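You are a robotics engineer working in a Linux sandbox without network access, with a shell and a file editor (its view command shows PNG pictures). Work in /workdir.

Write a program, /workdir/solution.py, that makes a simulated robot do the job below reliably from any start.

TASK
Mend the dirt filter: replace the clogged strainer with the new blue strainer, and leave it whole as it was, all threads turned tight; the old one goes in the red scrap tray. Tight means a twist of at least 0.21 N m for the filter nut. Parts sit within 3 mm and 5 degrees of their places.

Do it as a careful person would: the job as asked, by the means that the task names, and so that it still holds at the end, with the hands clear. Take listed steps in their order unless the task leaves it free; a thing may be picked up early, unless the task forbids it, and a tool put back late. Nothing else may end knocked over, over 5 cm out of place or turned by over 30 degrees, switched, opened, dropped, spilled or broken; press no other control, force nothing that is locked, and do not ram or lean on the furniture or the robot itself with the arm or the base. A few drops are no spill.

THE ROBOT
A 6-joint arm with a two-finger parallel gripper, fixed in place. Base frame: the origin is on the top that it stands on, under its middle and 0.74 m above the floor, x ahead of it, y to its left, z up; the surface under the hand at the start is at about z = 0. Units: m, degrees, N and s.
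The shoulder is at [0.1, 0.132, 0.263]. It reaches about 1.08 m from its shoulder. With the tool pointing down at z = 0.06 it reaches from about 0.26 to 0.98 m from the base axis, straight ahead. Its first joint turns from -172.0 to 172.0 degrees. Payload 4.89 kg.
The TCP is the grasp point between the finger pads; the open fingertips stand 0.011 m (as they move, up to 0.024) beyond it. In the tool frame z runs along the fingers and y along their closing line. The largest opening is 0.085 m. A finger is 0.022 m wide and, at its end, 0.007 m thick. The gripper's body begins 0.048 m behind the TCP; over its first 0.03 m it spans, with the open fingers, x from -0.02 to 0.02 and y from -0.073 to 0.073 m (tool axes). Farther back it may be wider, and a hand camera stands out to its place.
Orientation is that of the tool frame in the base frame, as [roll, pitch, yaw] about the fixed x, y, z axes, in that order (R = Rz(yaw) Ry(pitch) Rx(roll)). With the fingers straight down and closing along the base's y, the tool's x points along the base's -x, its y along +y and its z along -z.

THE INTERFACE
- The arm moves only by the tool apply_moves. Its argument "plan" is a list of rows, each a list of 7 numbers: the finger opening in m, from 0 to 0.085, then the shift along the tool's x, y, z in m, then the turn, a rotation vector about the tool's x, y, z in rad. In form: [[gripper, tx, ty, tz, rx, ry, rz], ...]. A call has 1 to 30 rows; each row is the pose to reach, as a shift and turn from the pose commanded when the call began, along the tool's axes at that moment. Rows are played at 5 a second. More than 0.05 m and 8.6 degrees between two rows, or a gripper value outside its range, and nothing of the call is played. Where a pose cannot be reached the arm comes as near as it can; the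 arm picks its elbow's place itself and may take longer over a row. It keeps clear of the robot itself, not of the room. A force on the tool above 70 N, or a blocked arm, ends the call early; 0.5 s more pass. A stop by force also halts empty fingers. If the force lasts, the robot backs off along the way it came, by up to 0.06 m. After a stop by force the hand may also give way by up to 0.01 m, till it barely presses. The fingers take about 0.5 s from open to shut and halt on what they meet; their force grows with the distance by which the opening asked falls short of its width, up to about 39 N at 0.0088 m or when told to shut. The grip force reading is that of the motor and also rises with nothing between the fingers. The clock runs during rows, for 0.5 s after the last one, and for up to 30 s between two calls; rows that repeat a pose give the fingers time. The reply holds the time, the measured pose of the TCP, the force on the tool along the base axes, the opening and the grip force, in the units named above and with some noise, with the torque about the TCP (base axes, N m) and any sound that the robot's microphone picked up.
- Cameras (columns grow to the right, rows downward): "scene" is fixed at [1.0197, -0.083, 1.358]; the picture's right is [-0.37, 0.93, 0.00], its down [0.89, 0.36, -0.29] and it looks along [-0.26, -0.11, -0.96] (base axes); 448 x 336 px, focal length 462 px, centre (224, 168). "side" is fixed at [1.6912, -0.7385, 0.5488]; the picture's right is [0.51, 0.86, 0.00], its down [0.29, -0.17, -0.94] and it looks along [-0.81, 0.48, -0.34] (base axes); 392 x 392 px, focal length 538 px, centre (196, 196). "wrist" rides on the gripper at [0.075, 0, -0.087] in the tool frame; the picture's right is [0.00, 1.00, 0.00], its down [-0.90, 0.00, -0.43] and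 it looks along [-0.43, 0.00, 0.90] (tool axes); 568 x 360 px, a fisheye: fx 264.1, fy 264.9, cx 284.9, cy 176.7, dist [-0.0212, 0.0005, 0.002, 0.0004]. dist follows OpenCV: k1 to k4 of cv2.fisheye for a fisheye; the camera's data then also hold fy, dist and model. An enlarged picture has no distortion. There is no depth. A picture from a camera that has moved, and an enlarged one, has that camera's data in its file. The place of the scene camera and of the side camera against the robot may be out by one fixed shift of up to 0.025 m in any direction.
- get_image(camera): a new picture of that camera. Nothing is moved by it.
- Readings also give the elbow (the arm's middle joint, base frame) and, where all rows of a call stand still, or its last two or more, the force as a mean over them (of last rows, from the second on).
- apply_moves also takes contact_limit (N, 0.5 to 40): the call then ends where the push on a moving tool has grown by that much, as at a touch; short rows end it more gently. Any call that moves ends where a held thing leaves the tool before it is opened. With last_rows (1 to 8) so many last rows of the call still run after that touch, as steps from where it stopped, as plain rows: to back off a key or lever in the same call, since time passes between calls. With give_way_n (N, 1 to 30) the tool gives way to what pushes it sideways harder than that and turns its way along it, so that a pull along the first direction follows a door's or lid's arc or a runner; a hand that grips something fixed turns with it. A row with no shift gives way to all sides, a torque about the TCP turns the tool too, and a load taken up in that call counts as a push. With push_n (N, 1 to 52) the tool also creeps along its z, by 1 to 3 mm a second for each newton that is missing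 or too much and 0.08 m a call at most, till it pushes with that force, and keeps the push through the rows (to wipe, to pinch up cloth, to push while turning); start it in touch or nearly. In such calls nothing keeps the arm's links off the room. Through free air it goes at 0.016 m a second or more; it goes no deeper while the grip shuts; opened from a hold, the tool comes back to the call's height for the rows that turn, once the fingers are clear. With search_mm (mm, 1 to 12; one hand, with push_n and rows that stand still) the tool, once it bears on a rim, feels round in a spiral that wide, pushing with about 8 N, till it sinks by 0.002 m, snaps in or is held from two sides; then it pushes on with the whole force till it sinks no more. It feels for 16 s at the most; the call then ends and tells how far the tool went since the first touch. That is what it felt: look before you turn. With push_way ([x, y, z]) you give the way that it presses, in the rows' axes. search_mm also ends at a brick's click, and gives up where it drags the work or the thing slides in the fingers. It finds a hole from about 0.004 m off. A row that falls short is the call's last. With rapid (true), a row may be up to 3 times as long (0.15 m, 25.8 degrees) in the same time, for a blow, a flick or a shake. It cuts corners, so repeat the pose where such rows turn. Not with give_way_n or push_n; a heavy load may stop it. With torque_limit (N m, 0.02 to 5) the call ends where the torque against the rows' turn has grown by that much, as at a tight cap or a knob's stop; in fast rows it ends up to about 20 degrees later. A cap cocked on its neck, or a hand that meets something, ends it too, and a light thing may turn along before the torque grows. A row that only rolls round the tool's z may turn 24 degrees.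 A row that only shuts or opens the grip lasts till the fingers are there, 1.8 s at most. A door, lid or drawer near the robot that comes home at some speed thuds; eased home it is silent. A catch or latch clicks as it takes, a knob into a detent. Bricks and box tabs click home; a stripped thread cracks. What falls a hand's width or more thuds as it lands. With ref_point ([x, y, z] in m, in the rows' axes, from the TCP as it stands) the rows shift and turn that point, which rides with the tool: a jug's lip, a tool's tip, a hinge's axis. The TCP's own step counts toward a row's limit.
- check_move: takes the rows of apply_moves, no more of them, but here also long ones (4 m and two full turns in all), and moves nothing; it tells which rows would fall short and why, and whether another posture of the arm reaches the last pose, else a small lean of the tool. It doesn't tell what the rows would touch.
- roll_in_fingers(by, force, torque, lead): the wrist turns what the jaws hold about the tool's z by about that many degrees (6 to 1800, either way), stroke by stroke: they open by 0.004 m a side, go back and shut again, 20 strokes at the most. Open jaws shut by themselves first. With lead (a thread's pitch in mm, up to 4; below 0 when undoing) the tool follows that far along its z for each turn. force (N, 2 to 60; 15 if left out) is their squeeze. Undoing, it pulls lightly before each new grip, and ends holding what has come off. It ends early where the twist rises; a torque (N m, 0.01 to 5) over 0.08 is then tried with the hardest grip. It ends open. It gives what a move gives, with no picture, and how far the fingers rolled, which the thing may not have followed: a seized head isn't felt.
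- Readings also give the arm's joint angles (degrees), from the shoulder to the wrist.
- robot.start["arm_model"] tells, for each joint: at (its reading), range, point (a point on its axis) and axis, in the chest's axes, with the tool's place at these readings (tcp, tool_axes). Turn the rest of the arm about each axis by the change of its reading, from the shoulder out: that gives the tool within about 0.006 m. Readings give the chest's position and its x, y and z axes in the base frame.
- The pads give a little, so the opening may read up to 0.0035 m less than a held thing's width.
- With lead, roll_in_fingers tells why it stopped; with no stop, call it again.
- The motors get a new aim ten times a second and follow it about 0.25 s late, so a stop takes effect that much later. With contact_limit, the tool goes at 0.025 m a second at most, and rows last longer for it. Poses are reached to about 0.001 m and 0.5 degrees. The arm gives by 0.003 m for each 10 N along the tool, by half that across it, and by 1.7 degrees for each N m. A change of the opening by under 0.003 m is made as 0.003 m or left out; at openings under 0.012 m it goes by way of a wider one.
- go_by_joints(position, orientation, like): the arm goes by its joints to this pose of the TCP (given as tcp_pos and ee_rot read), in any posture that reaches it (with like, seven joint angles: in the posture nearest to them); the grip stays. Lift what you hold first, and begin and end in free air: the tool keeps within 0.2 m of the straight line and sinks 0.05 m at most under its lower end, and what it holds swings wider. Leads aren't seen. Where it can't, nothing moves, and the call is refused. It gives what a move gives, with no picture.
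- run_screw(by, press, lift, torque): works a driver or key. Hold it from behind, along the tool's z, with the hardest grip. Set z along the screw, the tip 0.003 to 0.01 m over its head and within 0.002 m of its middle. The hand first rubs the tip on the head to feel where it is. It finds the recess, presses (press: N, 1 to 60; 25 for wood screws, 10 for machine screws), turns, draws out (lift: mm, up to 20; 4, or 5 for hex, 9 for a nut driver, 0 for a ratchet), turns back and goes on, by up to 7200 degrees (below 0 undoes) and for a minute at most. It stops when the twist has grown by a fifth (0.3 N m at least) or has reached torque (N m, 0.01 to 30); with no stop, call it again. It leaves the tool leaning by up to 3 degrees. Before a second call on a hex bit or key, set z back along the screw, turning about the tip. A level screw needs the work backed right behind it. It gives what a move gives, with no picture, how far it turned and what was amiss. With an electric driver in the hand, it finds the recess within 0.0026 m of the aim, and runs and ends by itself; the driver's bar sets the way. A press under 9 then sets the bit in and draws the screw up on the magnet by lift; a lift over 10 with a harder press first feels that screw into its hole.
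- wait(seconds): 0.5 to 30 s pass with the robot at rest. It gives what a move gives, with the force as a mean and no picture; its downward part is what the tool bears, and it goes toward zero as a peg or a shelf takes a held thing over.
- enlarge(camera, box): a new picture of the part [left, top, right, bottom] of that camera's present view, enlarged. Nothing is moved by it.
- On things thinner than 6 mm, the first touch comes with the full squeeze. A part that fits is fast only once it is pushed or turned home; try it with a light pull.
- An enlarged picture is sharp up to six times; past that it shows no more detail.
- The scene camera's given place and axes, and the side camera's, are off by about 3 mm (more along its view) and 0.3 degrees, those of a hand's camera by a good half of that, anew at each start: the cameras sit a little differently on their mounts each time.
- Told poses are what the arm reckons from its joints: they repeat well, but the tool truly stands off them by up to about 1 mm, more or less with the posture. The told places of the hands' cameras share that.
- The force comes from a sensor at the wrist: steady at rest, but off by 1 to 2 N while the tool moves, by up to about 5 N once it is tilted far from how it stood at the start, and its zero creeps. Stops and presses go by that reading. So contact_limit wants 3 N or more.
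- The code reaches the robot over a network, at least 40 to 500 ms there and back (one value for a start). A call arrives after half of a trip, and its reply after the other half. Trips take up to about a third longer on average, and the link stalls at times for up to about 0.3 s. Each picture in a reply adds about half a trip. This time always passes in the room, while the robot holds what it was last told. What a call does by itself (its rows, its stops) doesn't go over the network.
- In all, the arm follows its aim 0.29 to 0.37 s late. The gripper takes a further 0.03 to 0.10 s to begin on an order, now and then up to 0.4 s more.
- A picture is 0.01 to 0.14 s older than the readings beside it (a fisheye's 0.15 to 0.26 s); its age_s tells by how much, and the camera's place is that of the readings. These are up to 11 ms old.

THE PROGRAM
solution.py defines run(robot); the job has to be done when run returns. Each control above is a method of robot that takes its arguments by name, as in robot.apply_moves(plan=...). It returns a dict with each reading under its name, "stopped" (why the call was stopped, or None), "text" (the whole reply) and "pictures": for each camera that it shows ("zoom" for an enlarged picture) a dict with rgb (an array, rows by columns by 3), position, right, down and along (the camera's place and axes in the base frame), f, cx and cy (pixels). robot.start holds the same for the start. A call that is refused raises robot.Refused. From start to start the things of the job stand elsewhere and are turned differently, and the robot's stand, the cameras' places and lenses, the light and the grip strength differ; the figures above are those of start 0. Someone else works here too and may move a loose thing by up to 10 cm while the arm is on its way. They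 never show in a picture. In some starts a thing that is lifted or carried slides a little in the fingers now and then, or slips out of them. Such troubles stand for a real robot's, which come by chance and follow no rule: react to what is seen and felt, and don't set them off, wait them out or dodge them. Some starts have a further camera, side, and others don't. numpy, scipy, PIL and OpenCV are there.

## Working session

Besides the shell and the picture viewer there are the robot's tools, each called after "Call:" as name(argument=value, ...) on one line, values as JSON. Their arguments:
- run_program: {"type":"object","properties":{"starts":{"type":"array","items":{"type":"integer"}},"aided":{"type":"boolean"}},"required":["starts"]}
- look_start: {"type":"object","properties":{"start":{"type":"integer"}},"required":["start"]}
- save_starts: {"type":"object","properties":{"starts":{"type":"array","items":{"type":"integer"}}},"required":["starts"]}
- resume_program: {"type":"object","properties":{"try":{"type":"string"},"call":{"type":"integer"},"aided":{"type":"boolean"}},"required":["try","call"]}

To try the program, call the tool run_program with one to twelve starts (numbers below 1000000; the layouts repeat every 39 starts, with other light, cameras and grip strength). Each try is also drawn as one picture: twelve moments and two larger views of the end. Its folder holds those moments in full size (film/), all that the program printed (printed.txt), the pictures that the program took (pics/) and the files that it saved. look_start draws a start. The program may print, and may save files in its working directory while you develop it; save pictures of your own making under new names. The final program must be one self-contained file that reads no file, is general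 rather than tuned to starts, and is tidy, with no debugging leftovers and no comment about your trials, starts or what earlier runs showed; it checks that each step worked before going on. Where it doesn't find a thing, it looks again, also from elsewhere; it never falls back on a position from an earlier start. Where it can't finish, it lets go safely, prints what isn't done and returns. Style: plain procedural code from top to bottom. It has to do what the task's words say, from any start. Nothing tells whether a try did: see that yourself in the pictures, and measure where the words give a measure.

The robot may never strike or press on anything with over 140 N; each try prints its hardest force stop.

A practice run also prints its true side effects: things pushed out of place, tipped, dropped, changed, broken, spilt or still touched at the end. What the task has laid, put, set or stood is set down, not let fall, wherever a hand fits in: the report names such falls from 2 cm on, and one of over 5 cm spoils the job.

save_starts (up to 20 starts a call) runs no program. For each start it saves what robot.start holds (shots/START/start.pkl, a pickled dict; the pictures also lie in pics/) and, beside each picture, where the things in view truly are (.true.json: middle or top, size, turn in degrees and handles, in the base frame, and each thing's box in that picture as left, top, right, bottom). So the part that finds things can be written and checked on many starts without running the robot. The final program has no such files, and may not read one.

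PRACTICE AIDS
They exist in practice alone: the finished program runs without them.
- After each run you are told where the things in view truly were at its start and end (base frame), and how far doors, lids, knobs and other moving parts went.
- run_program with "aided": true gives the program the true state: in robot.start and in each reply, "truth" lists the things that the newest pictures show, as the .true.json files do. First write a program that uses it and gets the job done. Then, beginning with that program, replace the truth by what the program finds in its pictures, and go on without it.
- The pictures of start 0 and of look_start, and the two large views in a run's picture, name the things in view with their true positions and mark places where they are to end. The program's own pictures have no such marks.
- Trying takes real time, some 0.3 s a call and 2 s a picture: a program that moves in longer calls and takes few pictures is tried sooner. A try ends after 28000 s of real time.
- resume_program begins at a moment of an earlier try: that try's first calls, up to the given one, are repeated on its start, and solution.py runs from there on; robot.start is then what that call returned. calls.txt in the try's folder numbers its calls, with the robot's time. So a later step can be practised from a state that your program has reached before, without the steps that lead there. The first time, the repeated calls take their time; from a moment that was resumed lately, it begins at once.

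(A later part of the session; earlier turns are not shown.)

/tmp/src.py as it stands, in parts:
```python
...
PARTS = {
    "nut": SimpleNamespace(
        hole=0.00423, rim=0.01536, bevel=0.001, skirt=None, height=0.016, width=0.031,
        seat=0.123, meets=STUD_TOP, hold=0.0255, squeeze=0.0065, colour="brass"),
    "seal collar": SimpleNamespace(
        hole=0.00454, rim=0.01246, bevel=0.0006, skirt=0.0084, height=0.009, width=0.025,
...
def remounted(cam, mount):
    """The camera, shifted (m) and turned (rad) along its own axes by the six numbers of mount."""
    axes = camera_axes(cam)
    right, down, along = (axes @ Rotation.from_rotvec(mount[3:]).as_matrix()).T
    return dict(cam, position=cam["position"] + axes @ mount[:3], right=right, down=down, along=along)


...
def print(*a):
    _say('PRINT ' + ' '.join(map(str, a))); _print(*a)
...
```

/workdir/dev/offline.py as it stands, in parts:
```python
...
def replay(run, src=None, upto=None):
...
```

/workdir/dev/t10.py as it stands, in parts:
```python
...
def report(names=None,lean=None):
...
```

```bash
cd /workdir && cat dev/p5_job.py; cat dev/wrap.py
```

```text
# ---------------------------------------------------------------- handling parts

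def pick_up(bot, name):
    """Find a part, on the stud or elsewhere, and grip it."""
    part = PARTS[name]
    foot = locate(bot, name)
    move(bot, foot + max(part.height + 0.03, part.hold + 0.012) * UP)
    if move(bot, foot + part.hold * UP, step=0.005, contact=6):
        raise Mishap(f"the fingers met something on their way down to the {name}")
    close_on(bot, name)


def carry(bot, foot):
    """Lift the held part clear of the stud and take it over a place, still at that height."""
    yaw = yaw_of(bot.aim_axes)
    top_of_way = STUD_TOP + 0.012
    if held_foot(bot)[2] < top_of_way - 0.002:
        move(bot, bot.aim + (top_of_way - held_foot(bot)[2]) * UP, step=0.025)
    elif held_foot(bot)[2] > top_of_way + 0.05:
        move(bot, within_reach(bot, foot, bot.tcp[2]), step=0.03)
    move(bot, *pose_for(bot, point(foot, top_of_way), yaw), step=0.03)


def set_down(bot, foot):
    """Lower the held part till it stands, and let go of it."""
    yaw = yaw_of(bot.aim_axes)
    check_grasp(bot)
    move(bot, *pose_for(bot, foot + 0.01 * UP, yaw), step=0.03)
    if not move(bot, *pose_for(bot, foot - 0.008 * UP, yaw), step=0.004, contact=4):
        raise Mishap(f"the {bot.held} found nothing to stand on")
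    let_go(bot)


def put_aside(bot, name):
    """Stand the held part on its place on the mat, and see that it stands there."""
    carry(bot, bot.spots[name])
    set_down(bot, bot.spots[name])
    locate(bot, name)


def put_in_scrap(bot, name):
    """Stand the held part in the scrap tray, and see that it is there."""
    for _ in range(4):
        carry(bot, within_reach(bot, bot.scrap, 0.2))
        seen = see_scrap_tray(wide_look(bot), bot.tcp)
        bot.scrap = find_scrap_tray(bot) if seen is None else seen
        if seen is not None and distance(seen, bot.tcp) < 0.05:
            break
    else:
        raise Mishap("the hand did not get over the scrap tray")
    set_down(bot, within_reach(bot, seen, seen[2]))
    if distance(locate(bot, name), seen) > 0.035:
        raise Mishap(f"the {name} is not in the scrap tray")


def present_to_stud(bot, name, roll=None):
    """Bring the held part squarely over the stud, to just above where its close fit begins."""
    part = PARTS[name]
    source = point(bot.places[name], 0.0)
    carry(bot, bot.stud)
    if roll is not None:
        roll_to(bot, roll)
    yaw = yaw_of(bot.aim_axes)
    if not check_grasp(bot):
        carry(bot, source)
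        set_down(bot, source)
        raise Mishap(f"the {name} did not lie squarely in the fingers")
    if move(bot, *pose_for(bot, point(bot.stud, part.meets + 0.004), yaw), step=0.005, contact=6):
        raise Mishap(f"the {name} met something on its way down")
    return yaw


def put_on_stud(bot, name):
    """Slide the held part down the stud to its seat, let go, and see that it sits there."""
    part = PARTS[name]
    yaw = present_to_stud(bot, name)
    for _ in range(5):
        move(bot, *pose_for(bot, point(bot.stud, part.seat - 0.006), yaw), step=0.004, contact=6)
        if held_foot(bot)[2] < part.seat + 0.002:
            break
        # It has caught on an edge: circle a little under a light press.
        circle = [point(0.0007 * heading(k * np.pi / 4), -0.0015) for k in range(9)] + [-0.0015 * UP]
        play(bot, [[bot.gap, *bot.aim_axes.T @ shift, 0, 0, 0] for shift in circle])
    else:
        raise Mishap(f"the {name} does not come home")
    let_go(bot)
    if not is_seated(bot, name):
        raise Mishap(f"the {name} does not sit in its place")


def back_off(bot):
    """After a mishap, go straight up into free air."""
    try:
        rise(bot, TRAVEL_Z + 0.02)
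    except Mishap as mishap:
        print(mishap)


def retry(bot, step, *args):
    """Do a step, starting it anew after each mishap."""
    for _ in range(8):
        try:
            return step(bot, *args)
        except Mishap as mishap:
            print(f"{mishap}; trying again")
            back_off(bot)
    raise Unfinished("a step kept failing")


def transfer(bot, name, deliver):
    if bot.held != name:
        pick_up(bot, name)
    deliver(bot, name)


# ---------------------------------------------------------------- the nut

def reach_round_nut(bot, roll, z):
    """With the fingers open round the nut, roll the hand to roll and centre it on the stud."""
    if abs(roll - bot.roll) > 2:
        roll_to(bot, roll)
    if distance(bot.aim, bot.stud) > 0.0004 or abs(bot.aim[2] - z) > 0.0007 or bot.aim_axes[2, 2] > -0.99997:
        move(bot, point(bot.stud, z), pointing_down(yaw_of(bot.aim_axes)), step=0.01)


def stroke(bot, degrees, press, gap, pivot=(0, 0, 0), pace=23.5, **limits):
    """Turn the nut with the jaws at gap, following its lead and pressing (m, down) on top of it."""
    lead = PITCH * degrees / 360
    rows = roll_rows(gap, degrees, shift=(0, 0, lead + press), pivot=pivot, pace=pace)
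    return play(bot, [[gap, 0, 0, 0, 0, 0, 0]] * (gap != bot.gap) + rows + [rows[-1]] * 2, **limits)


def release_nut(bot, press):
    """Take the press off the nut and open the fingers round it."""
    bot.held = None
    play(bot, [[gap, 0, 0, -press, 0, 0, 0] for gap in (bot.gap, PARTS["nut"].width + 0.012)])


def undo_nut(bot):
    """Unscrew the nut stroke by stroke, pulling lightly, and end holding it."""
    nut = PARTS["nut"]
    pull = 0.002
    z = bot.places["nut"][2] + nut.hold
    move(bot, point(bot.stud, max(bot.tcp[2], z + 0.02)), gap=nut.width + 0.014)
    if move(bot, point(bot.stud, z), step=0.005, contact=6):
        raise Mishap("the fingers met something on their way down to the nut")
    for count in range(14):
        reach_round_nut(bot, STROKE_END, z)
        before = bot.tcp[2]
        if stroke(bot, -STROKE_END - bot.roll, -pull, nut.width - (0.012 if count == 0 else nut.squeeze)):
            release_nut(bot, 0.0)
            raise Mishap("a stroke on the nut was stopped")
        if bot.reply["finger_gap"] < nut.width - 0.003:
            raise Mishap("the nut is not between the fingers")
        risen = bot.tcp[2] - before
        if risen > PITCH * 2 * STROKE_END / 360 + pull / 2:
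            if not move(bot, bot.aim + 0.008 * UP, step=0.003, contact=5):
                close_on(bot, "nut")
                return
            release_nut(bot, 0.0)
        else:
            release_nut(bot, -pull)
        z += min(risen, PITCH)
        bot.places["nut"] = point(bot.stud, z - nut.hold)
    raise Unfinished("the nut does not come off")


def take_nut_off(bot):
    if bot.on_thread:
        undo_nut(bot)
        bot.on_thread = False
        move(bot, bot.aim + 0.012 * UP)
        face(bot, bot.yaw)
    transfer(bot, "nut", put_aside)


def start_nut(bot, name):
    """Set the held nut on the stud and turn it till a light pull shows that the thread has taken."""
    nut = PARTS[name]
    yaw = present_to_stud(bot, name, -STROKE_END)
    touched = move(bot, *pose_for(bot, point(bot.stud, STUD_TOP - 0.007), yaw), step=0.003, contact=4)
    if not touched or held_foot(bot)[2] < STUD_TOP - 0.005:
        raise Mishap("the nut did not meet the stud")
    pivot = point(bot.grasp.top, 0.0)
    if stroke(bot, STROKE_END - bot.roll, 0.0015, bot.gap, pivot, torque_limit=0.15):
        stroke(bot, -STROKE_END - bot.roll, 0.0, bot.gap, pivot)
        raise Mishap("the nut binds on the first turn")
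    before = bot.tcp[2]
    play(bot, [[bot.gap, 0, 0, -0.004 * share, 0, 0, 0] for share in (0.5, 1, 1)])
    if bot.tcp[2] - before > 0.0015:
        raise Mishap("the thread did not take")
    bot.places[name] = point(bot.stud, held_foot(bot)[2])
    release_nut(bot, -0.0025)
    bot.on_thread = True


def tighten_nut(bot):
    """Run the nut down in long strokes, then turn it tight in small steps."""
    nut = PARTS["nut"]
    press = 0.001
    z = bot.places["nut"][2] + nut.hold
    for _ in range(14):
        reach_round_nut(bot, -STROKE_END, z)
        before = bot.tcp[2]
        near_home = z - nut.hold - nut.seat < 0.002
        snug = stroke(bot, 240 if near_home else STROKE_END - bot.roll, press, nut.width - nut.squeeze,
                      pace=9 if near_home else 23.5, torque_limit=0.12)
        z += bot.tcp[2] - before
        bot.places["nut"] = point(bot.stud, z - nut.hold)
        snug = snug or bot.reply["torque"][2] > 0.14
        release_nut(bot, 0.0 if snug else press)
        if snug and turn_tight(bot, z):
            return
    raise Unfinished("the nut does not come tight")


def turn_tight(bot, z):
    """Turn the nut by small steps in the hardest grip; tell whether it has come tight."""
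    reach_round_nut(bot, min(bot.roll, 70.0), z)
    zero = bot.reply["torque"][2]
    set_jaws(bot, 0.0)
    greatest = 0.0
    while greatest < TIGHT and bot.roll < STROKE_END:
        degrees = 3.0
        play(bot, roll_rows(0.0, degrees, shift=(0, 0, PITCH * degrees / 360)))
        felt = bot.reply["torque"][2] - zero
        if felt < greatest - 0.15:  # the pads ride over the knurl where the grip is too weak for more
            break
        greatest = max(greatest, felt)
    release_nut(bot, 0.0)
    return greatest > TIGHT - 0.07


def put_nut_on(bot):
    if not bot.on_thread:
        transfer(bot, "nut", start_nut)
    tighten_nut(bot)
    rise(bot, 0.175)
    if not is_seated(bot, "nut"):
        raise Unfinished("the nut is tight but does not sit in its place")


# ---------------------------------------------------------------- the job

def begin(robot):
    """The record of what is known of the robot and the parts."""
    bot = SimpleNamespace(robot=robot, gap=0.085, held=None, grasp=None, mount=np.zeros(6), stud=None, yaw=None,
                          on_thread=True, hints={}, scene_shift=np.zeros(3), places={}, spots={}, scrap=None)
    note(bot, robot.start)
    bot.aim, bot.aim_axes = bot.tcp, bot.axes
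    bot.column = np.add(robot.start["chest position"], robot.start["arm_model"]["point"][0])[:2]
    cam = robot.start["pictures"]["wrist"]
    bot.lens = dict(cam, position=bot.axes.T @ (cam["position"] - bot.tcp),
                    **{way: bot.axes.T @ cam[way] for way in ("right", "down", "along")})
    return bot


def give_up(bot):
    """Stand a held part somewhere safe and lift the hand clear."""
    try:
        if bot.held:
            spot = bot.spots.get(bot.held, bot.spots.get("nut"))
            carry(bot, spot)
            set_down(bot, spot)
    except Mishap as mishap:
        print(mishap)
    back_off(bot)


def run(robot):
    bot = begin(robot)
    doing = "finding the filter"
    try:
        retry(bot, find_filter)
        bot.spots["nut"] = retry(bot, free_spot)
        retry(bot, calibrate)

        doing = "taking off the nut"
        retry(bot, take_nut_off)
        for name in ("seal collar", "bowl", "ring magnet"):
            doing = f"taking off the {name}"
            bot.spots[name] = retry(bot, free_spot)
            bot.places[name] = point(bot.stud, PARTS[name].seat)
            retry(bot, transfer, name, put_aside)

        doing = "scrapping the clogged strainer"
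        bot.scrap = retry(bot, find_scrap_tray)
        bot.places["clogged strainer"] = point(bot.stud, PARTS["clogged strainer"].seat)
        retry(bot, transfer, "clogged strainer", put_in_scrap)

        for name in ("blue strainer", "ring magnet", "bowl", "seal collar"):
            doing = f"putting on the {name}"
            retry(bot, transfer, name, put_on_stud)
        doing = "putting on the nut"
        retry(bot, put_nut_on)
        rise(bot, 0.3)
        print("Done: the blue strainer is in, the nut is tight and the clogged strainer is in the scrap tray.")
    except (Unfinished, Mishap, robot.Refused) as trouble:
        print(f"Not done: {doing}, and all that comes after it ({trouble}).")
        give_up(bot)


# ================= development logging (not part of the final program)
import functools as _ft, pickle as _pk, traceback as _tb
np.set_printoptions(precision=4, suppress=True, linewidth=220)
_LOG = []; _REC = []; _REPLAY = None; _HOOKS = {}
def _say(s):
    _LOG.append(s)
def _pack(r):
    if isinstance(r, Exception): return ('refused', str(r))
    return dict(r, pictures={k: dict(c, rgb=cv2.imencode('.png', c['rgb'])[1]) for k, c in r.get('pictures', {}).items()})
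def _unpack(r):
    return dict(r, pictures={k: dict(c, rgb=cv2.imdecode(c['rgb'], 1)) for k, c in r['pictures'].items()})
class _Proxy:
    def __init__(self, robot):
        self._r = robot; self.start = robot.start; self.Refused = robot.Refused; self.n = 0; self.truth = {}; self.old = []
        if _REPLAY:
            self.old = _pk.load(open(_REPLAY[0], 'rb'))[:_REPLAY[1] + 1]
            self.start = _unpack(self.old[0][1])
        _REC.append(('start', _pack(self.start)))
    def __getattr__(self, k):
        f = getattr(self._r, k)
        def call(**kw):
            if self.n + 1 < len(self.old):
                name, r = self.old[self.n + 1]
                assert name == k, (self.n + 1, name, k)
                r = _unpack(r)
            else:
                try:
                    r = f(**kw)
                except self._r.Refused as e:
                    _say(f'REFUSED {k} {e}'); raise
            self.n += 1
            _REC.append((k, _pack(r)))
            if k == 'check_move':
                _say(f"  #{self.n} check {r['text']}")
            elif k in ('enlarge', 'get_image'):
                tr = [(t['name'], t.get('centre', t.get('top')), t.get('tilt')) for t in r.get('truth', [])]
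                ch = [t for t in tr if self.truth.get(t[0]) != t]; self.truth.update({t[0]: t for t in tr})
                _say(f"  #{self.n} {k} {kw} {ch or ''}")
            else:
                ex = [l for l in r['text'].split('\n') if l.split(':')[0] not in ('time','tcp_pos','ee_rot','contact_force','torque','finger_gap','finger_force','joint angles','elbow','chest position','chest axes','mean force') and not l.startswith('joints allow')]
                if k != 'wait': _say(f"  #{self.n} t={r['time']} n={len(kw.get('plan', []))} p={r['tcp_pos']} r={r['ee_rot']} j7={r['joint angles'][-1]} F={r.get('mean force', r['contact_force'])} Tz={r['torque'][2]} g={r['finger_gap']} ff={r['finger_force']} {ex or ''}")
            return r
        return call
def _trace(name):
    f = globals()[name]
    @_ft.wraps(f)
    def g(bot, *a, **k):
        args = [x.__name__ if callable(x) else x for x in a if isinstance(x, (str, np.ndarray, float)) or callable(x)]
        _say(f'> {name} {args}')
        try:
            r = f(bot, *a, **k)
        except Exception as e:
            _say(f'! {name}: {type(e).__name__} {e}'); raise
        extra = {'check_grasp': lambda: vars(bot.grasp), 'calibrate': lambda: (bot.mount*1000, bot.places['nut'])}.get(name, str)()
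        if r is not None or extra: _say(f'< {name} {r} {extra}')
        return r
    globals()[name] = g
for _n in _TRACED:
    if _n in globals(): _trace(_n)
_mr = measure_ring
def measure_ring(*a, **k):
    r = _mr(*a, **k); _say(f'    ring {None if r is None else (r.top, np.round(np.degrees(r.axis[:2]),1), round(r.quality,2))}'); return r
_print = print
def print(*a):
    _say('PRINT ' + ' '.join(map(str, a))); _print(*a)
_run = run
def run(robot):
    try:
        _run(_Proxy(robot))
    except Exception:
        _say(_tb.format_exc()); raise
    finally:
        open('log.txt', 'w').write('\n'.join(_LOG) + '\n')
        _pk.dump(_REC, open('replies.pkl', 'wb'))
```

```bash
cd /workdir && cat dev/t6.py; echo ------; cat dev/t7.py; echo ------; cat dev/drops.py; echo -----; cat dev/x3.py; echo ----; cat dev/offline.py; cat dev/sub.py
```

```text
import sys,time; sys.path.insert(0,'/workdir/dev')
from drops import *
exec(open('/workdir/dev/p1_model.py').read()+open('/workdir/dev/p2_vision.py').read())
PROFILE={'nut':[(0.0075,0),(0.0155,0.0068),(0.0155,0.015)],'seal collar':[(0.0124,0.0002),(0.0124,0.0088)],
 'bowl':[(0.0275,0),(0.0275,0.061),(0.0261,0.0654),(0.02,0.0675)],'ring magnet':[(0.018,0.0002),(0.018,0.0118)],
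 'clogged strainer':[(0.018,0),(0.018,0.046)],'blue strainer':[(0.018,0),(0.018,0.046)]}
for k,v in PROFILE.items(): PARTS[k].profile=np.array(v)
def unit(v): return v/np.maximum(np.linalg.norm(v,axis=-1,keepdims=True),1e-9)
COLOURS.update({'dark brass':((22,85),(0.18,1.0),(0.05,1.0)),'dark red':((335,375),(0.4,1.0),(0.08,1.0)),'dark brown':((0,55),(0.15,0.9),(0.05,0.8)),'grey':((0,360),(0,0.3),(0.2,1.0))})
for k,v in {'nut':['dark brass'],'seal collar':['green'],'bowl':['black'],'ring magnet':['dark red'],'clogged strainer':['dark brown'],'blue strainer':['blue']}.items(): PARTS[k].tints=v
def farthest(part, axes, ways):
    along=(ways*axes).sum(-1,keepdims=True)
    across=ways-along*axes
    radius,height=(part.profile-[0,part.height/2]).T
    best=(radius*np.linalg.norm(across,axis=-1,keepdims=True)+height*along).argmax(-1)[...,None]
    return radius[best]*unit(across)+height[best]*axes
def outline(part,cam,middles,axes):
    sight=unit(middles.mean(0)-cam['position'])
    first=unit(np.cross(sight,[1,0,0])); ang=np.arange(36)*np.pi/18
    ways=np.outer(np.cos(ang),first)+np.outer(np.sin(ang),np.cross(sight,first))
    return middles[:,None]+farthest(part,axes[:,None],ways),ways
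def score(part,cam,pic,middles,axes,band):
    pts,ways=outline(part,cam,middles,axes)
    vals=[]
    for s in (-1,1):
        u,v=project(cam,pts+s*band*ways)
        vals.append(cv2.remap(pic,u.astype(np.float32),v.astype(np.float32),cv2.INTER_LINEAR,borderMode=cv2.BORDER_REPLICATE))
    i,o=vals
    return (i[...,3]*np.tanh(np.linalg.norm((i-o)[...,:3],axis=2)/0.4)).mean(1)
def fit_body(part,cams,around,spread):
    rng=np.random.default_rng(0)
    n=150
    axes=unit(rng.normal(size=(n,3)))
    axes[:60,2]=0; axes[60:70]=[UP,-UP]*5; axes=unit(axes)
    middles=np.tile(around,(n,1))
    stray=spread/2
    for band in np.geomspace(0.005,0.0008,14):
        tries=4500//n
        first=np.arange(tries)[:,None]>0
        middles=(middles[:,None]+first*rng.normal(size=(n,tries,3))*stray).reshape(-1,3)
        axes=unit(axes[:,None]+first*rng.normal(size=(n,tries,3))*0.06).reshape(-1,3)
        tot=0
        for cam in cams:
            sig=0.4*band*cam['f']/np.linalg.norm(around-cam['position'])
            pic=cv2.GaussianBlur(np.dstack([np.log(cam['rgb'].astype(np.float32)+20),np.any([coloured(cam['rgb'],c) for c in part.tints],axis=0).astype(np.float32)]),(0,0),sig)
            tot=tot+score(part,cam,pic,middles,axes,band)/len(cams)
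        best=tot.reshape(n,tries).argmax(1)+np.arange(n)*tries
        n=int(n*0.85)
        best=best[np.argsort(-tot[best])[:n]]
        middles,axes=middles[best],axes[best]
        stray=max(stray*0.6,band*0.5)
    return middles[0],axes[0],tot[best[0]]
if __name__=='__main__':
    D=[e for e in load() if e['truth'] and e['truth']['centre'][2]>-0.01]
    rng=np.random.default_rng(1); cells=[]
    for e in sorted(D,key=lambda e:e['name']):
        part=PARTS[e['name']]; z=[c for k,c in e['views'] if k=='zoom']; c=np.array(e['truth']['centre'])
        t0=time.time(); around=c+rng.uniform(-1,1,3)*0.008
        m1,a1,s1=fit_body(part,z[:1],around,0.02)
        m,a,s=fit_body(part,z,around,0.02)
        print(f"{e['name']:17s}{e['run']} tilt {e['truth']['tilt']:4d} | 1 view {np.round((m1-c)*1000)} {np.degrees(np.arccos(a1[2])):4.0f} {s1:.2f} | 3 views {np.round((m-c)*1000)} {np.degrees(np.arccos(a[2])):4.0f} {s:.2f}  {time.time()-t0:.1f}s")
        im=z[0]['rgb'].copy(); pts,_=outline(part,z[0],m[None],a[None]); u,v=project(z[0],pts[0])
        for x,y in zip(u,v): cv2.circle(im,(int(x),int(y)),3,(255,0,255),-1)
        u,v=project(z[0],np.array([m,m+0.03*a])); cv2.arrowedLine(im,(int(u[0]),int(v[0])),(int(u[1]),int(v[1])),(255,255,255),3)
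        cells.append(cv2.resize(im,(220,220),interpolation=cv2.INTER_AREA))
    while len(cells)%8: cells.append(cells[0]*0)
    cv2.imwrite('/tmp/fit.png',np.vstack([np.hstack(cells[i:i+8]) for i in range(0,len(cells),8)])[...,::-1])
------
import sys; sys.path.insert(0,'/workdir/dev')
from t6 import *
D=[e for e in load() if e['truth'] and e['truth']['centre'][2]>-0.01]
W={'nut':(.5,.5,-1),'seal collar':(-.5,1,-.5),'ring magnet':(1,-1,0),'clogged strainer':(1,0,-1),'blue strainer':(-1,0,1),'bowl':(-.3,-.3,-.4)}
def cands(name,cam,around,mode):
    part=PARTS[name]; cell=0.002
    rgb,places=top_view(cam,point(around,part.width/2),0.26,cell)
    diff=rgb.astype(np.float32)-cv2.medianBlur(rgb,int(2.6*part.width/cell)|1)
    mask=coloured(rgb,part.colour)
    if mode==0: w=mask*np.linalg.norm(diff,axis=2)
    elif mode==1: w=mask*np.maximum(diff@np.float32(W[name]),0)
    elif mode==2: w=mask*np.maximum(diff@np.float32(W[name]),0)**2
    w=w.astype(np.float32)
    s=cv2.GaussianBlur(w,(0,0),0.4*part.width/cell)-1.0*cv2.GaussianBlur(w,(0,0),1.0*part.width/cell)
    out=[]
    for _ in range(12):
        i=np.unravel_index(s.argmax(),s.shape); out.append((places[i],s[i])); s[np.linalg.norm(places-places[i],axis=2)<0.05]=-1e9
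    return out
for e in sorted(D,key=lambda e:e['name']):
    cam=[c for k,c in e['views'] if k=='wide'][-1]; c=np.array(e['truth']['centre'])
    sight=c-cam['position']; ap=cam['position']+sight*(cam['position'][2]-PARTS[e['name']].width/2)/-sight[2]
    around=cam['position']+0.075*-heading(e['yaw']).tolist()[0]*np.array([1,0,0])
    line=f"{e['name']:17s}{e['run']} tilt {e['truth']['tilt']:4d} off {distance(ap,around):.2f}"
    for mode in (0,1,2):
        cs=cands(e['name'],cam,around,mode); d=[distance(p,ap) for p,_ in cs]; k=int(np.argmin(d))
        line+=f" | rank {k if d[k]<0.03 else -1:2d} d={d[k]*1000:3.0f} s={cs[k][1]:6.0f}/{cs[0][1]:6.0f}"
    print(line)
------
import pickle,glob,numpy as np
def load():
    out=[]
    for f in sorted(glob.glob('/workdir/runs/014_start*/drops.pkl')):
        for e in pickle.load(open(f,'rb')):
            e['run']=f.split('/')[-2][9:]; out.append(e)
    return out
-----
_NAMES = {'nut': 'filter nut', 'bowl': 'filter bowl'}
def _run(robot):
    import pickle
    bot = begin(robot)
    rng = np.random.default_rng(int(abs(bot.tcp[0] * 1e4) + abs(bot.tcp[1] * 1e7)))
    retry(bot, find_filter)
    spot = retry(bot, free_spot)
    retry(bot, calibrate)
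    data = []
    def truth_of(reply, name):
        return next((t for t in reply.get('truth', []) if t['name'] == _NAMES.get(name, name)), None)
    def drop(name, start, way, reach):
        carry(bot, point(start, 0))
        gap = bot.gap; bot.held = None
        n = int(reach / 0.025) + 1
        rows = [[gap, *bot.aim_axes.T @ point(way * reach * k / n, 0), 0, 0, 0] for k in range(1, n + 1)]
        rows += [[gap + 0.016, *bot.aim_axes.T @ point(way * (reach + 0.003 * k), 0), 0, 0, 0] for k in (1, 2, 3)]
        play(bot, rows)
        rise(bot, 0.21)
        entry = dict(name=name, reach=reach, stud=bot.stud, views=[], yaw=bot.yaw)
        t = None
        for z, off in ((0.3, 0.0), (0.3, 0.1)):
            travel(bot, point(bot.stud + off * way, z), pointing_down(bot.yaw), gap=0.085)
            note(bot, robot.wait(seconds=0.5))
            r = robot.get_image(camera='wrist'); t = truth_of(r, name) or t
            entry['views'].append(('wide', remounted(r['pictures']['wrist'], bot.mount)))
            if t: break
        entry['truth'] = t; entry['all'] = r['truth']
        print(name, round(reach, 3), t and {k: v for k, v in t.items() if k not in ('box', 'name', 'size')}, t and round(distance(t['centre'], bot.stud), 3))
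        if t:
            c = np.array(t['centre'])
            out = np.arctan2(*(c[:2] - bot.stud)[::-1])
            for turn in (0, 1.2, -1.2):
                travel(bot, within_reach(bot, c, 0.17), pointing_down(out + turn), gap=0.085)
                entry['views'].append(('zoom', close_look(bot, c, 0.06)))
        data.append(entry)
        pickle.dump(data, open('drops.pkl', 'wb'))
    for name in ('nut', 'seal collar', 'bowl', 'ring magnet', 'clogged strainer', 'blue strainer'):
        try:
            if name == 'nut':
                undo_nut(bot); move(bot, bot.aim + 0.012 * UP); face(bot, bot.yaw)
            else:
                if name != 'blue strainer': bot.places[name] = point(bot.stud, PARTS[name].seat)
                pick_up(bot, name)
            way = heading(bot.yaw + rng.uniform(-3.0, 0.2))
            if name == 'blue strainer':
                way = (bot.tcp[:2] - bot.stud) / distance(bot.tcp, bot.stud)
                drop(name, bot.stud + way * 0.005, way, rng.choice([0.02, 0.04, 0.06, 0.09, 0.16]))
            else:
                drop(name, bot.stud, way, rng.uniform(0.012, 0.06))
        except (Mishap, Unfinished) as e:
            print(name, e); back_off(bot)
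----
"""python3 offline.py RUN : replays a try's own solution.py against its recorded replies; gives calls = [(name, kw, reply)]"""
import sys, os, pickle
class Done(BaseException): pass
def replay(run, src=None, upto=None):
    run=os.path.abspath(run); g={}; exec(open(src or run+'/solution.py').read(), g)
    rec=pickle.load(open(run+'/replies.pkl','rb')); calls=[]
    class Fake:
        Refused=type('Refused',(Exception,),{}); start=g['_unpack'](rec[0][1])
        def __getattr__(self,k):
            def call(**kw):
                n=len(calls)+1
                if n>=len(rec) or (upto and n>upto): raise Done
                assert rec[n][0]==k,(n,k,rec[n][0]); r=g['_unpack'](rec[n][1]); calls.append((k,kw,r)); return r
            return call
    g['_REPLAY']=None; cwd=os.getcwd(); os.makedirs('/tmp/off',exist_ok=True); os.chdir('/tmp/off')
    try: g['run'](Fake())
    except Done: pass
    finally: os.chdir(cwd)
    return g, Fake.start, calls
def sub(f, a, b):
    s=open(f).read(); assert s.count(a)==1,(f,a,s.count(a))
    open(f,'w').write(s.replace(a,b))
```

```bash
cd /workdir && cat dev/mkset.py; echo -----; cat dev/t10.py; echo -----; cat dev/t11.py; echo ----; cat dev/t8.py; ls /tmp/rings.pkl runs; nproc; free -g
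```

```text
# collects every measure_ring call of recorded aided tries, with the truth, into /tmp/rings.pkl
import sys,glob,pickle,os,numpy as np; sys.path.insert(0,'/workdir/dev')
from offline import replay
out=[]
for d in sorted(glob.glob(sys.argv[1])):
    src=open(d+'/solution.py').read()+'''
_SET=[]
_mr2=measure_ring
def measure_ring(part,cam,around,spread,rises=(0.0,),on_stud=False,may_lean=False):
    import inspect
    bot=[f.frame.f_locals['bot'] for f in inspect.stack() if 'bot' in f.frame.f_locals][0]
    name=[k for k,v in PARTS.items() if v is part][0]
    t=bot.robot.truth
    r=_mr2(part,cam,around,spread,rises,on_stud,may_lean)
    _SET.append(dict(name=name,cam=cam,around=around,spread=spread,rises=rises,on_stud=on_stud,may_lean=may_lean,stud=None if bot.stud is None else bot.stud.copy(),
      calibrated=bool(np.any(bot.mount)),truth=t.get({'nut':'filter nut','bowl':'filter bowl'}.get(name,name)),head=t.get('filter head'),tcp=bot.tcp,axes=bot.axes,top=r and r.top))
    return r
'''
    open('/tmp/src.py','w').write(src)
    g,_,_=replay(d,'/tmp/src.py')
    for e in g['_SET']: e['run']=os.path.basename(d)
    out+=[e for e in g['_SET'] if e['calibrated'] and e['top'] is not None]
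pickle.dump(out,open('/tmp/rings.pkl','wb')); print(len(out))
-----
import sys,pickle
exec(open('/workdir/dev/p1_model.py').read()+open('/workdir/dev/p2_vision.py').read())
S=pickle.load(open('/tmp/rings.pkl','rb'))
def report(names=None,lean=None):
    res={}
    for e in S:
        if names and e['name'] not in names: continue
        part=PARTS[e['name']]
        if e['truth'] is None or e['truth'][2]>2: continue
        f=fit_ring(part,e['cam'],e['top'],e['on_stud'],e['may_lean'] if lean is None else lean and e['may_lean'])
        t=np.array(e['truth'][1]); t[2]+=part.height/2
        d=f.top-t; d[:2]-=e['stud']-e['head'][1][:2]
        x=e['axes'][:,0]; y=e['axes'][:,1]
        kind='held' if e['may_lean'] else 'stud' if distance(t,e['stud'])<0.01 else 'mat'
        res.setdefault((e['name'],kind),[]).append([d@x*1000,d@y*1000,d[2]*1000,np.degrees(f.axis@x-x[2]),f.quality])
    for k,v in sorted(res.items()): v=np.array(v); print(f'{k[0]:17s}{k[1]:5s}',len(v),v.mean(0).round(2),v.std(0).round(2))
if __name__=='__main__':
    report(); print('nut, no lean'); report(['nut'],False)
-----
import sys; sys.path.insert(0,'/workdir/dev')
from t10 import *
for e in S:
    sh=-0.0011*(e['axes']@np.array([-0.43,0,0.9])); e['cam']=dict(e['cam'],position=e['cam']['position']+sh); e['top']=e['top']+sh
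report()
for hole,rim,bevel in ((.00423,.01536,.0005),(.00423,.01536,.0015),(.00423,.0153,.001),(.0042,.01536,.001),(.00423,.01548,.001)):
    p=PARTS['nut']; p.hole,p.rim,p.bevel=hole,rim,bevel; print(hole,rim,bevel); report(['nut'])
----
import sys; sys.path.insert(0,'/workdir/dev')
import os; os.environ['OMP_NUM_THREADS']='1'
from t6 import *
from multiprocessing import Pool
D=[e for e in load() if e['truth'] and e['truth']['centre'][2]>-0.01]
NM={'nut':'filter nut','bowl':'filter bowl'}
def one(a):
    i,name=a; e=D[i]; part=PARTS[name]; z=[c for k,c in e['views'] if k=='zoom']; c=np.array(e['truth']['centre'])
    cam=[c for k,c in e['views'] if k=='wide'][-1]; cell=0.002
    rgb,places=top_view(cam,point(c,part.width/2),0.14,cell)
    w=coloured(rgb,part.colour)*np.linalg.norm(rgb.astype(np.float32)-cv2.medianBlur(rgb,int(2.6*part.width/cell)|1),axis=2)
    s=cv2.GaussianBlur(w,(0,0),0.4*part.width/cell)-cv2.GaussianBlur(w,(0,0),part.width/cell)
    s[np.linalg.norm(places[...,:2]-c[:2],axis=2)>0.06]=-1
    if s.max()<5: return None
    around=places[np.unravel_index(s.argmax(),s.shape)]
    m,a,sc=fit_body(part,z,around,0.03)
    t=[t for t in e['all'] if t['name']==NM.get(name,name)]
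    true=bool(t) and np.linalg.norm(m-t[0]['centre'])<0.015
    low=m[2]+farthest(part,a,-UP)[2]
    return name,true,round(sc,2),round(low*1000),round(distance(m,e['stud'])*1000),e['run'],e['name'],round(float(s.max()))
if __name__=='__main__':
    cv2.setNumThreads(1)
    R=[r for r in Pool(4).map(one,[(i,n) for i in range(len(D)) for n in PARTS]) if r]
    for n in PARTS:
        print(n,'TRUE',sorted(r[2:4] for r in R if r[0]==n and r[1]))
        print('   false',sorted([r[2:] for r in R if r[0]==n and not r[1]],reverse=True)[:8])
/tmp/rings.pkl

runs:
002_start0
004_start0
005_start0
006_start0
007_start0
008_start0
009_start1
009_start10
009_start16
009_start7
010_start0
010_start1
010_start2
010_start3
011_start3
011_start5
012_start1
012_start10
012_start11
012_start12
012_start13
012_start3
012_start4
012_start5
012_start6
012_start7
012_start8
012_start9
013_start12
013_start15
013_start16
013_start18
013_start3
013_start4
013_start5
013_start7
014_start40
014_start42
014_start43
014_start44
014_start46
014_start49
014_start51
014_start53
014_start54
014_start55
014_start56
014_start57
2
               total        used        free      shared  buff/cache   available
Mem:               3           0           2           0           1           3
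Swap:              0           0           0
```

```bash
cd /workdir && cat > dev/t12.py <<'EOF'
import sys,glob,pickle,os,numpy as np; sys.path.insert(0,'/workdir/dev')
from offline import replay
np.set_printoptions(precision=2,suppress=True,linewidth=200)
variants={'orig':'', 'rim155':"PARTS['nut'].rim=0.0155\n", 'both':"PARTS['nut'].rim=0.01548;PARTS['nut'].hole=0.00426\n",'hole':"PARTS['nut'].hole=0.00421\n",'rim155hole':"PARTS['nut'].rim=0.0155;PARTS['nut'].hole=0.00421\n"}
res={k:[] for k in variants}
for d in sorted(glob.glob('/workdir/runs/012_*')):
    for k,v in variants.items():
        src=open(d+'/solution.py').read()+'''
_c=calibrate
class _Stop(BaseException): pass
def calibrate(bot):
    global _OUT
'''+''.join('    '+l+'\n' for l in v.splitlines())+'''    _c(bot); _OUT=(bot.mount.copy(),bot.places['nut'].copy())
    import offline; raise offline.Done
'''
        open('/tmp/src.py','w').write(src)
        g,_,_=replay(d,'/tmp/src.py')
        res[k].append(np.concatenate(g['_OUT'])*1000)
o=np.array(res['orig'])
print(o)
for k in variants: print(k,(np.array(res[k])-o).mean(0),(np.array(res[k])-o).std(0))
EOF
python3 dev/t12.py 2>&1 | tail -22
```

```text
[[   0.9079   -1.7288    3.5402    3.9389   -0.8539   -0.6276  607.8003  -89.0312  123.135 ]
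 [   1.4262   -1.3848   -1.1889    2.1225   -0.1866   -0.3638  616.4347  -56.5956  122.9796]
 [  -2.3429   -0.238    -0.022     1.8913    3.5125    1.7624  611.9932  -99.9924  123.0138]
 [  -1.5201   -0.9496    1.6317    3.0585   -0.1253    0.2425  266.6746 -464.3758  123.0967]
 [   0.4521   -0.8179   -0.397     3.9535   -2.3817   -1.1035  566.503  -165.8093  122.9973]
 [  -0.4352   -0.3058    3.1809    0.8149    1.7747    0.89    450.2133 -189.6443  123.1035]
 [  -1.1085   -0.1497    1.7417    2.5297   -1.4094   -0.3772  252.8688 -533.4775  123.0785]
 [  -0.6002   -1.673    -0.8881    0.4737   -2.4975   -0.8397  508.5196    0.7229  122.9908]
 [   0.6119   -2.8139    0.1033    4.3624    1.6253    0.5571  606.0874    0.8253  123.0478]
 [  -1.0093    2.4249   -0.8994    1.5505   -1.2115   -0.2996    1.5511  543.5274  122.9077]
 [  -0.6384   -1.0776   -0.7301    5.3471   -0.9335   -0.2655  572.3006  -22.0819  122.9956]
 [   1.408    -0.0977    1.0716    4.7113   -0.3901   -0.4732  493.7644  -87.3775  123.054 ]]
orig [0. 0. 0. 0. 0. 0. 0. 0. 0.] [0. 0. 0. 0. 0. 0. 0. 0. 0.]
rim155 [ 0.0011 -0.1933 -0.5268 -1.0022 -0.0049 -0.     -0.0125  0.0015 -0.0158] [0.0065 0.0261 0.0321 0.1279 0.0369 0.0143 0.0064 0.0065 0.0079]
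both [ 0.002  -0.3764 -0.9885 -1.8931 -0.0067 -0.0017 -0.0234  0.0056 -0.0282] [0.0096 0.0281 0.0158 0.1348 0.0243 0.0101 0.0148 0.0107 0.0125]
hole [-0.0008  0.15    0.3642  0.7508  0.002   0.001   0.0076 -0.0031  0.0108] [0.0042 0.0142 0.025  0.0741 0.0157 0.0065 0.0064 0.0035 0.0069]
rim155hole [ 0.0007 -0.0502 -0.164  -0.3018 -0.0044 -0.0005 -0.0041 -0.0014 -0.0054] [0.0051 0.0189 0.0267 0.0952 0.0391 0.017  0.0027 0.0029 0.0032]
```

```bash
cd /workdir && cat > dev/t13.py <<'EOF'
import sys; sys.path.insert(0,'/workdir/dev')
from t10 import *
orig=[(e['cam'],e['top']) for e in S]
for label,delta in (('none',np.zeros(6)),('both',np.array([0,-0.376,-0.99,-1.89,0,0])/1000),('z only',np.array([0,0,-1.1,0,0,0])/1000)):
    for e,(c,t) in zip(S,orig):
        e['cam']=remounted(c,delta); e['top']=t+(e['cam']['position']-c['position'])
    print(label); report()
EOF
python3 dev/t13.py
```

```text
none
blue strainer    held  11 [-0.49  0.09 -1.15  1.46  0.88] [0.58 0.54 0.88 4.42 0.13]
blue strainer    mat   30 [-0.41 -0.02 -1.11 -0.    0.98] [0.56 0.39 0.4  0.01 0.03]
blue strainer    stud  10 [-0.3   0.23 -0.69  0.    0.99] [0.5  0.51 0.24 0.   0.02]
bowl             held  21 [-0.49  0.15 -1.04 -0.2   0.94] [0.44 0.4  0.35 0.19 0.02]
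bowl             mat   22 [-0.62 -0.14 -0.81 -0.06  0.99] [0.41 0.49 0.3  0.09 0.02]
bowl             stud  21 [-0.47  0.14 -0.79 -0.02  0.98] [0.48 0.36 0.22 0.01 0.01]
clogged strainer held  11 [-0.51  0.07 -0.87 -0.19  0.94] [0.64 0.49 0.36 0.13 0.03]
clogged strainer mat   11 [-0.56 -0.05 -0.99 -0.01  0.99] [0.5  0.42 0.21 0.   0.  ]
clogged strainer stud  12 [-0.27  0.1  -0.71 -0.    0.98] [0.3  0.45 0.24 0.   0.01]
nut              held  22 [-1.29 -0.03 -1.69  1.22  0.99] [0.5  0.47 0.45 0.36 0.01]
nut              mat   22 [-0.76  0.01 -1.36  0.    1.  ] [0.43 0.59 0.57 0.   0.01]
nut              stud  10 [-0.06  0.09 -0.2   0.    1.  ] [0.21 0.13 0.19 0.   0.01]
ring magnet      held  21 [-0.74 -0.01 -1.25 -0.08  0.95] [0.57 0.51 0.34 0.29 0.03]
ring magnet      mat   23 [-0.45  0.19 -0.96 -0.01  1.  ] [0.44 0.36 0.31 0.01 0.  ]
ring magnet      stud  21 [-0.53  0.03 -0.97 -0.01  1.  ] [0.44 0.37 0.34 0.01 0.01]
seal collar      held  21 [-0.78  0.02 -1.29 -0.16  0.94] [0.47 0.48 0.3  0.21 0.03]
seal collar      mat   21 [-0.45  0.24 -1.5  -0.01  1.  ] [0.49 0.46 0.29 0.   0.  ]
seal collar      stud  22 [-0.37  0.04 -1.06 -0.22  1.  ] [0.46 0.31 0.29 0.98 0.  ]
both
blue strainer    held  11 [ 0.12  0.08 -0.09  0.22  0.9 ] [0.56 0.54 0.52 0.4  0.06]
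blue strainer    mat   30 [-0.09 -0.02 -0.13 -0.    0.98] [0.55 0.39 0.39 0.   0.03]
blue strainer    stud  10 [0.17 0.23 0.25 0.   0.99] [0.5  0.51 0.24 0.   0.02]
bowl             held  21 [ 0.12  0.15 -0.16 -0.09  0.94] [0.44 0.4  0.35 0.19 0.02]
bowl             mat   22 [-0.11 -0.14  0.13 -0.03  0.98] [0.43 0.49 0.32 0.06 0.02]
bowl             stud  21 [ 0.04  0.14  0.15 -0.01  0.98] [0.48 0.36 0.22 0.01 0.01]
clogged strainer held  11 [ 0.08  0.07  0.   -0.07  0.94] [0.64 0.49 0.35 0.12 0.03]
clogged strainer mat   11 [-0.03 -0.05 -0.05 -0.01  0.99] [0.5  0.42 0.21 0.   0.  ]
clogged strainer stud  12 [ 0.2   0.1   0.23 -0.    0.98] [0.3  0.45 0.24 0.   0.01]
nut              held  22 [-0.71 -0.03 -0.82  1.33  0.99] [0.5  0.47 0.44 0.37 0.02]
nut              mat   22 [-0.3   0.01 -0.41  0.    1.  ] [0.43 0.59 0.59 0.   0.01]
nut              stud  10 [0.51 0.09 0.75 0.   1.  ] [0.21 0.13 0.2  0.   0.01]
ring magnet      held  21 [-0.16 -0.01 -0.38  0.03  0.95] [0.57 0.51 0.34 0.29 0.03]
ring magnet      mat   23 [-0.06  0.19 -0.08 -0.01  1.  ] [0.46 0.36 0.31 0.01 0.  ]
ring magnet      stud  21 [-0.07  0.03 -0.08 -0.    1.  ] [0.44 0.36 0.34 0.01 0.01]
seal collar      held  21 [-0.21  0.02 -0.42 -0.05  0.94] [0.46 0.48 0.3  0.22 0.03]
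seal collar      mat   21 [-0.04  0.24 -0.62 -0.01  1.  ] [0.49 0.46 0.29 0.   0.  ]
seal collar      stud  22 [ 0.13  0.04 -0.14 -0.42  1.  ] [0.46 0.31 0.32 1.32 0.  ]
z only
blue strainer    held  11 [-0.02  0.09 -0.11  1.46  0.88] [0.58 0.54 0.86 4.42 0.13]
blue strainer    mat   30 [ 0.06 -0.02 -0.07 -0.    0.98] [0.56 0.39 0.39 0.01 0.03]
blue strainer    stud  10 [0.17 0.23 0.3  0.   0.99] [0.5  0.51 0.24 0.   0.02]
bowl             held  21 [-0.02  0.15 -0.04 -0.2   0.94] [0.44 0.4  0.35 0.19 0.02]
bowl             mat   22 [-0.14 -0.14  0.19 -0.06  0.99] [0.41 0.49 0.3  0.09 0.02]
bowl             stud  21 [-0.    0.14  0.21 -0.02  0.98] [0.48 0.36 0.22 0.01 0.01]
clogged strainer held  11 [-0.04  0.07  0.13 -0.19  0.94] [0.64 0.49 0.36 0.13 0.03]
clogged strainer mat   11 [-0.09 -0.05  0.   -0.01  0.99] [0.5  0.42 0.21 0.   0.  ]
clogged strainer stud  12 [ 0.2   0.1   0.29 -0.    0.98] [0.3  0.45 0.24 0.   0.01]
nut              held  22 [-0.82 -0.03 -0.7   1.22  0.99] [0.5  0.47 0.45 0.36 0.01]
nut              mat   22 [-0.29  0.01 -0.37  0.    1.  ] [0.44 0.59 0.57 0.   0.01]
nut              stud  10 [0.41 0.09 0.79 0.   1.  ] [0.21 0.13 0.19 0.   0.01]
ring magnet      held  21 [-0.27 -0.01 -0.26 -0.08  0.95] [0.57 0.51 0.34 0.29 0.03]
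ring magnet      mat   23 [ 0.02  0.19  0.04 -0.01  1.  ] [0.44 0.36 0.31 0.01 0.  ]
ring magnet      stud  21 [-0.06  0.03  0.03 -0.01  1.  ] [0.44 0.37 0.34 0.01 0.01]
seal collar      held  21 [-0.31  0.02 -0.3  -0.16  0.94] [0.47 0.48 0.3  0.21 0.03]
seal collar      mat   21 [ 0.02  0.24 -0.5  -0.01  1.  ] [0.49 0.46 0.29 0.   0.  ]
seal collar      stud  22 [ 0.1   0.04 -0.06 -0.22  1.  ] [0.46 0.31 0.29 0.98 0.  ]
```

```bash
cd /workdir && cat > dev/t14.py <<'EOF'
import sys; sys.path.insert(0,'/workdir/dev')
from t10 import *
delta=np.array([0,-0.3,-1.02,-1.5,0,0])/1000
for e in S:
    c=e['cam']; e['cam']=remounted(c,delta); e['top']=e['top']+(e['cam']['position']-c['position'])
for hole,rim,bevel in ((.00421,.01536,.001),(.00421,.01536,.0006),(.00421,.0153,.0006),(.0042,.0153,.0005),(.00422,.01525,.0006),(.00422,.0153,.0004)):
    p=PARTS['nut']; p.hole,p.rim,p.bevel=hole,rim,bevel; print(hole,rim,bevel); report(['nut'])
EOF
python3 dev/t14.py
```

```text
0.00421 0.01536 0.001
nut              held  22 [-0.39 -0.03 -0.34  1.12  0.97] [0.48 0.47 0.44 0.35 0.01]
nut              mat   22 [-0.06  0.02  0.14  0.    1.  ] [0.43 0.59 0.57 0.   0.  ]
nut              stud  10 [0.7  0.09 1.08 0.   0.99] [0.21 0.13 0.19 0.   0.01]
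0.00421 0.01536 0.0006
nut              held  22 [-0.27 -0.02 -0.2   0.08  0.95] [0.49 0.47 0.45 0.36 0.02]
nut              mat   22 [-0.35  0.01 -0.56 -0.    1.  ] [0.42 0.59 0.56 0.   0.  ]
nut              stud  10 [ 0.28  0.09  0.38 -0.    0.99] [0.2  0.13 0.17 0.   0.01]
0.00421 0.0153 0.0006
nut              held  22 [-0.26 -0.02 -0.18  0.24  0.96] [0.49 0.47 0.45 0.36 0.02]
nut              mat   22 [-0.22  0.02 -0.26 -0.    1.  ] [0.42 0.59 0.58 0.   0.01]
nut              stud  10 [ 0.4   0.09  0.57 -0.    0.99] [0.2  0.13 0.18 0.   0.01]
0.0042 0.0153 0.0005
nut              held  22 [-0.07 -0.02  0.06 -0.12  0.95] [0.48 0.47 0.45 0.33 0.02]
nut              mat   22 [-0.19  0.01 -0.19 -0.    1.  ] [0.43 0.59 0.57 0.   0.  ]
nut              stud  10 [ 0.39  0.09  0.56 -0.    0.99] [0.22 0.13 0.18 0.   0.01]
0.00422 0.01525 0.0006
nut              held  22 [-0.42 -0.03 -0.39  0.47  0.98] [0.49 0.47 0.44 0.36 0.02]
nut              mat   22 [-0.24  0.01 -0.3  -0.    1.  ] [0.43 0.59 0.58 0.   0.01]
nut              stud  10 [0.4  0.09 0.57 0.   0.99] [0.22 0.13 0.19 0.   0.01]
0.00422 0.0153 0.0004
nut              held  22 [-0.41 -0.02 -0.38 -0.16  0.96] [0.48 0.48 0.47 0.34 0.02]
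nut              mat   22 [-0.48  0.01 -0.87 -0.    1.  ] [0.42 0.59 0.56 0.   0.01]
nut              stud  10 [ 0.08  0.09  0.05 -0.    0.99] [0.21 0.13 0.18 0.   0.01]
```

```bash
cd /workdir && cat > dev/t12.py <<'EOF'
import sys,glob,pickle,os,numpy as np; sys.path.insert(0,'/workdir/dev')
from offline import replay
np.set_printoptions(precision=2,suppress=True,linewidth=200)
def v(k): return f"p=PARTS['nut']; p.hole,p.rim,p.bevel=.0042*{k},.0153*{k},.0005\n"
variants={'orig':'', '1':v(1),'1.004':v(1.004),'1.006':v(1.006)}
res={k:[] for k in variants}
for d in sorted(glob.glob('/workdir/runs/012_*')):
    for k,v in variants.items():
        src=open(d+'/solution.py').read()+'''
_c=calibrate
def calibrate(bot):
    global _OUT
'''+''.join('    '+l+'\n' for l in v.splitlines())+'''    _c(bot); _OUT=(bot.mount.copy(),bot.places['nut'].copy())
    import offline; raise offline.Done
'''
        open('/tmp/src.py','w').write(src)
        g,_,_=replay(d,'/tmp/src.py')
        res[k].append(np.concatenate(g['_OUT'])*1000)
o=np.array(res['orig'])
for k in variants: print(k,(np.array(res[k])-o).mean(0),(np.array(res[k])-o).std(0))
EOF
python3 dev/t12.py 2>&1 | tail -4
```

```text
orig [0. 0. 0. 0. 0. 0. 0. 0. 0.] [0. 0. 0. 0. 0. 0. 0. 0. 0.]
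1 [ 0.0019 -0.0527 -0.2013 -0.3402 -0.0162 -0.0049 -0.0041 -0.0022 -0.0065] [0.0055 0.0153 0.0216 0.0738 0.0429 0.0158 0.0037 0.0043 0.0031]
1.004 [ 0.0023 -0.2564 -0.7319 -1.3619 -0.0129 -0.0035 -0.0167  0.0008 -0.0217] [0.0084 0.0286 0.0258 0.1346 0.0429 0.0169 0.0109 0.0088 0.0099]
1.006 [ 0.0023 -0.3549 -0.9981 -1.8544 -0.0129 -0.0036 -0.0234  0.0021 -0.029 ] [0.0104 0.0351 0.027  0.1602 0.0407 0.0169 0.0147 0.0115 0.0126]
```

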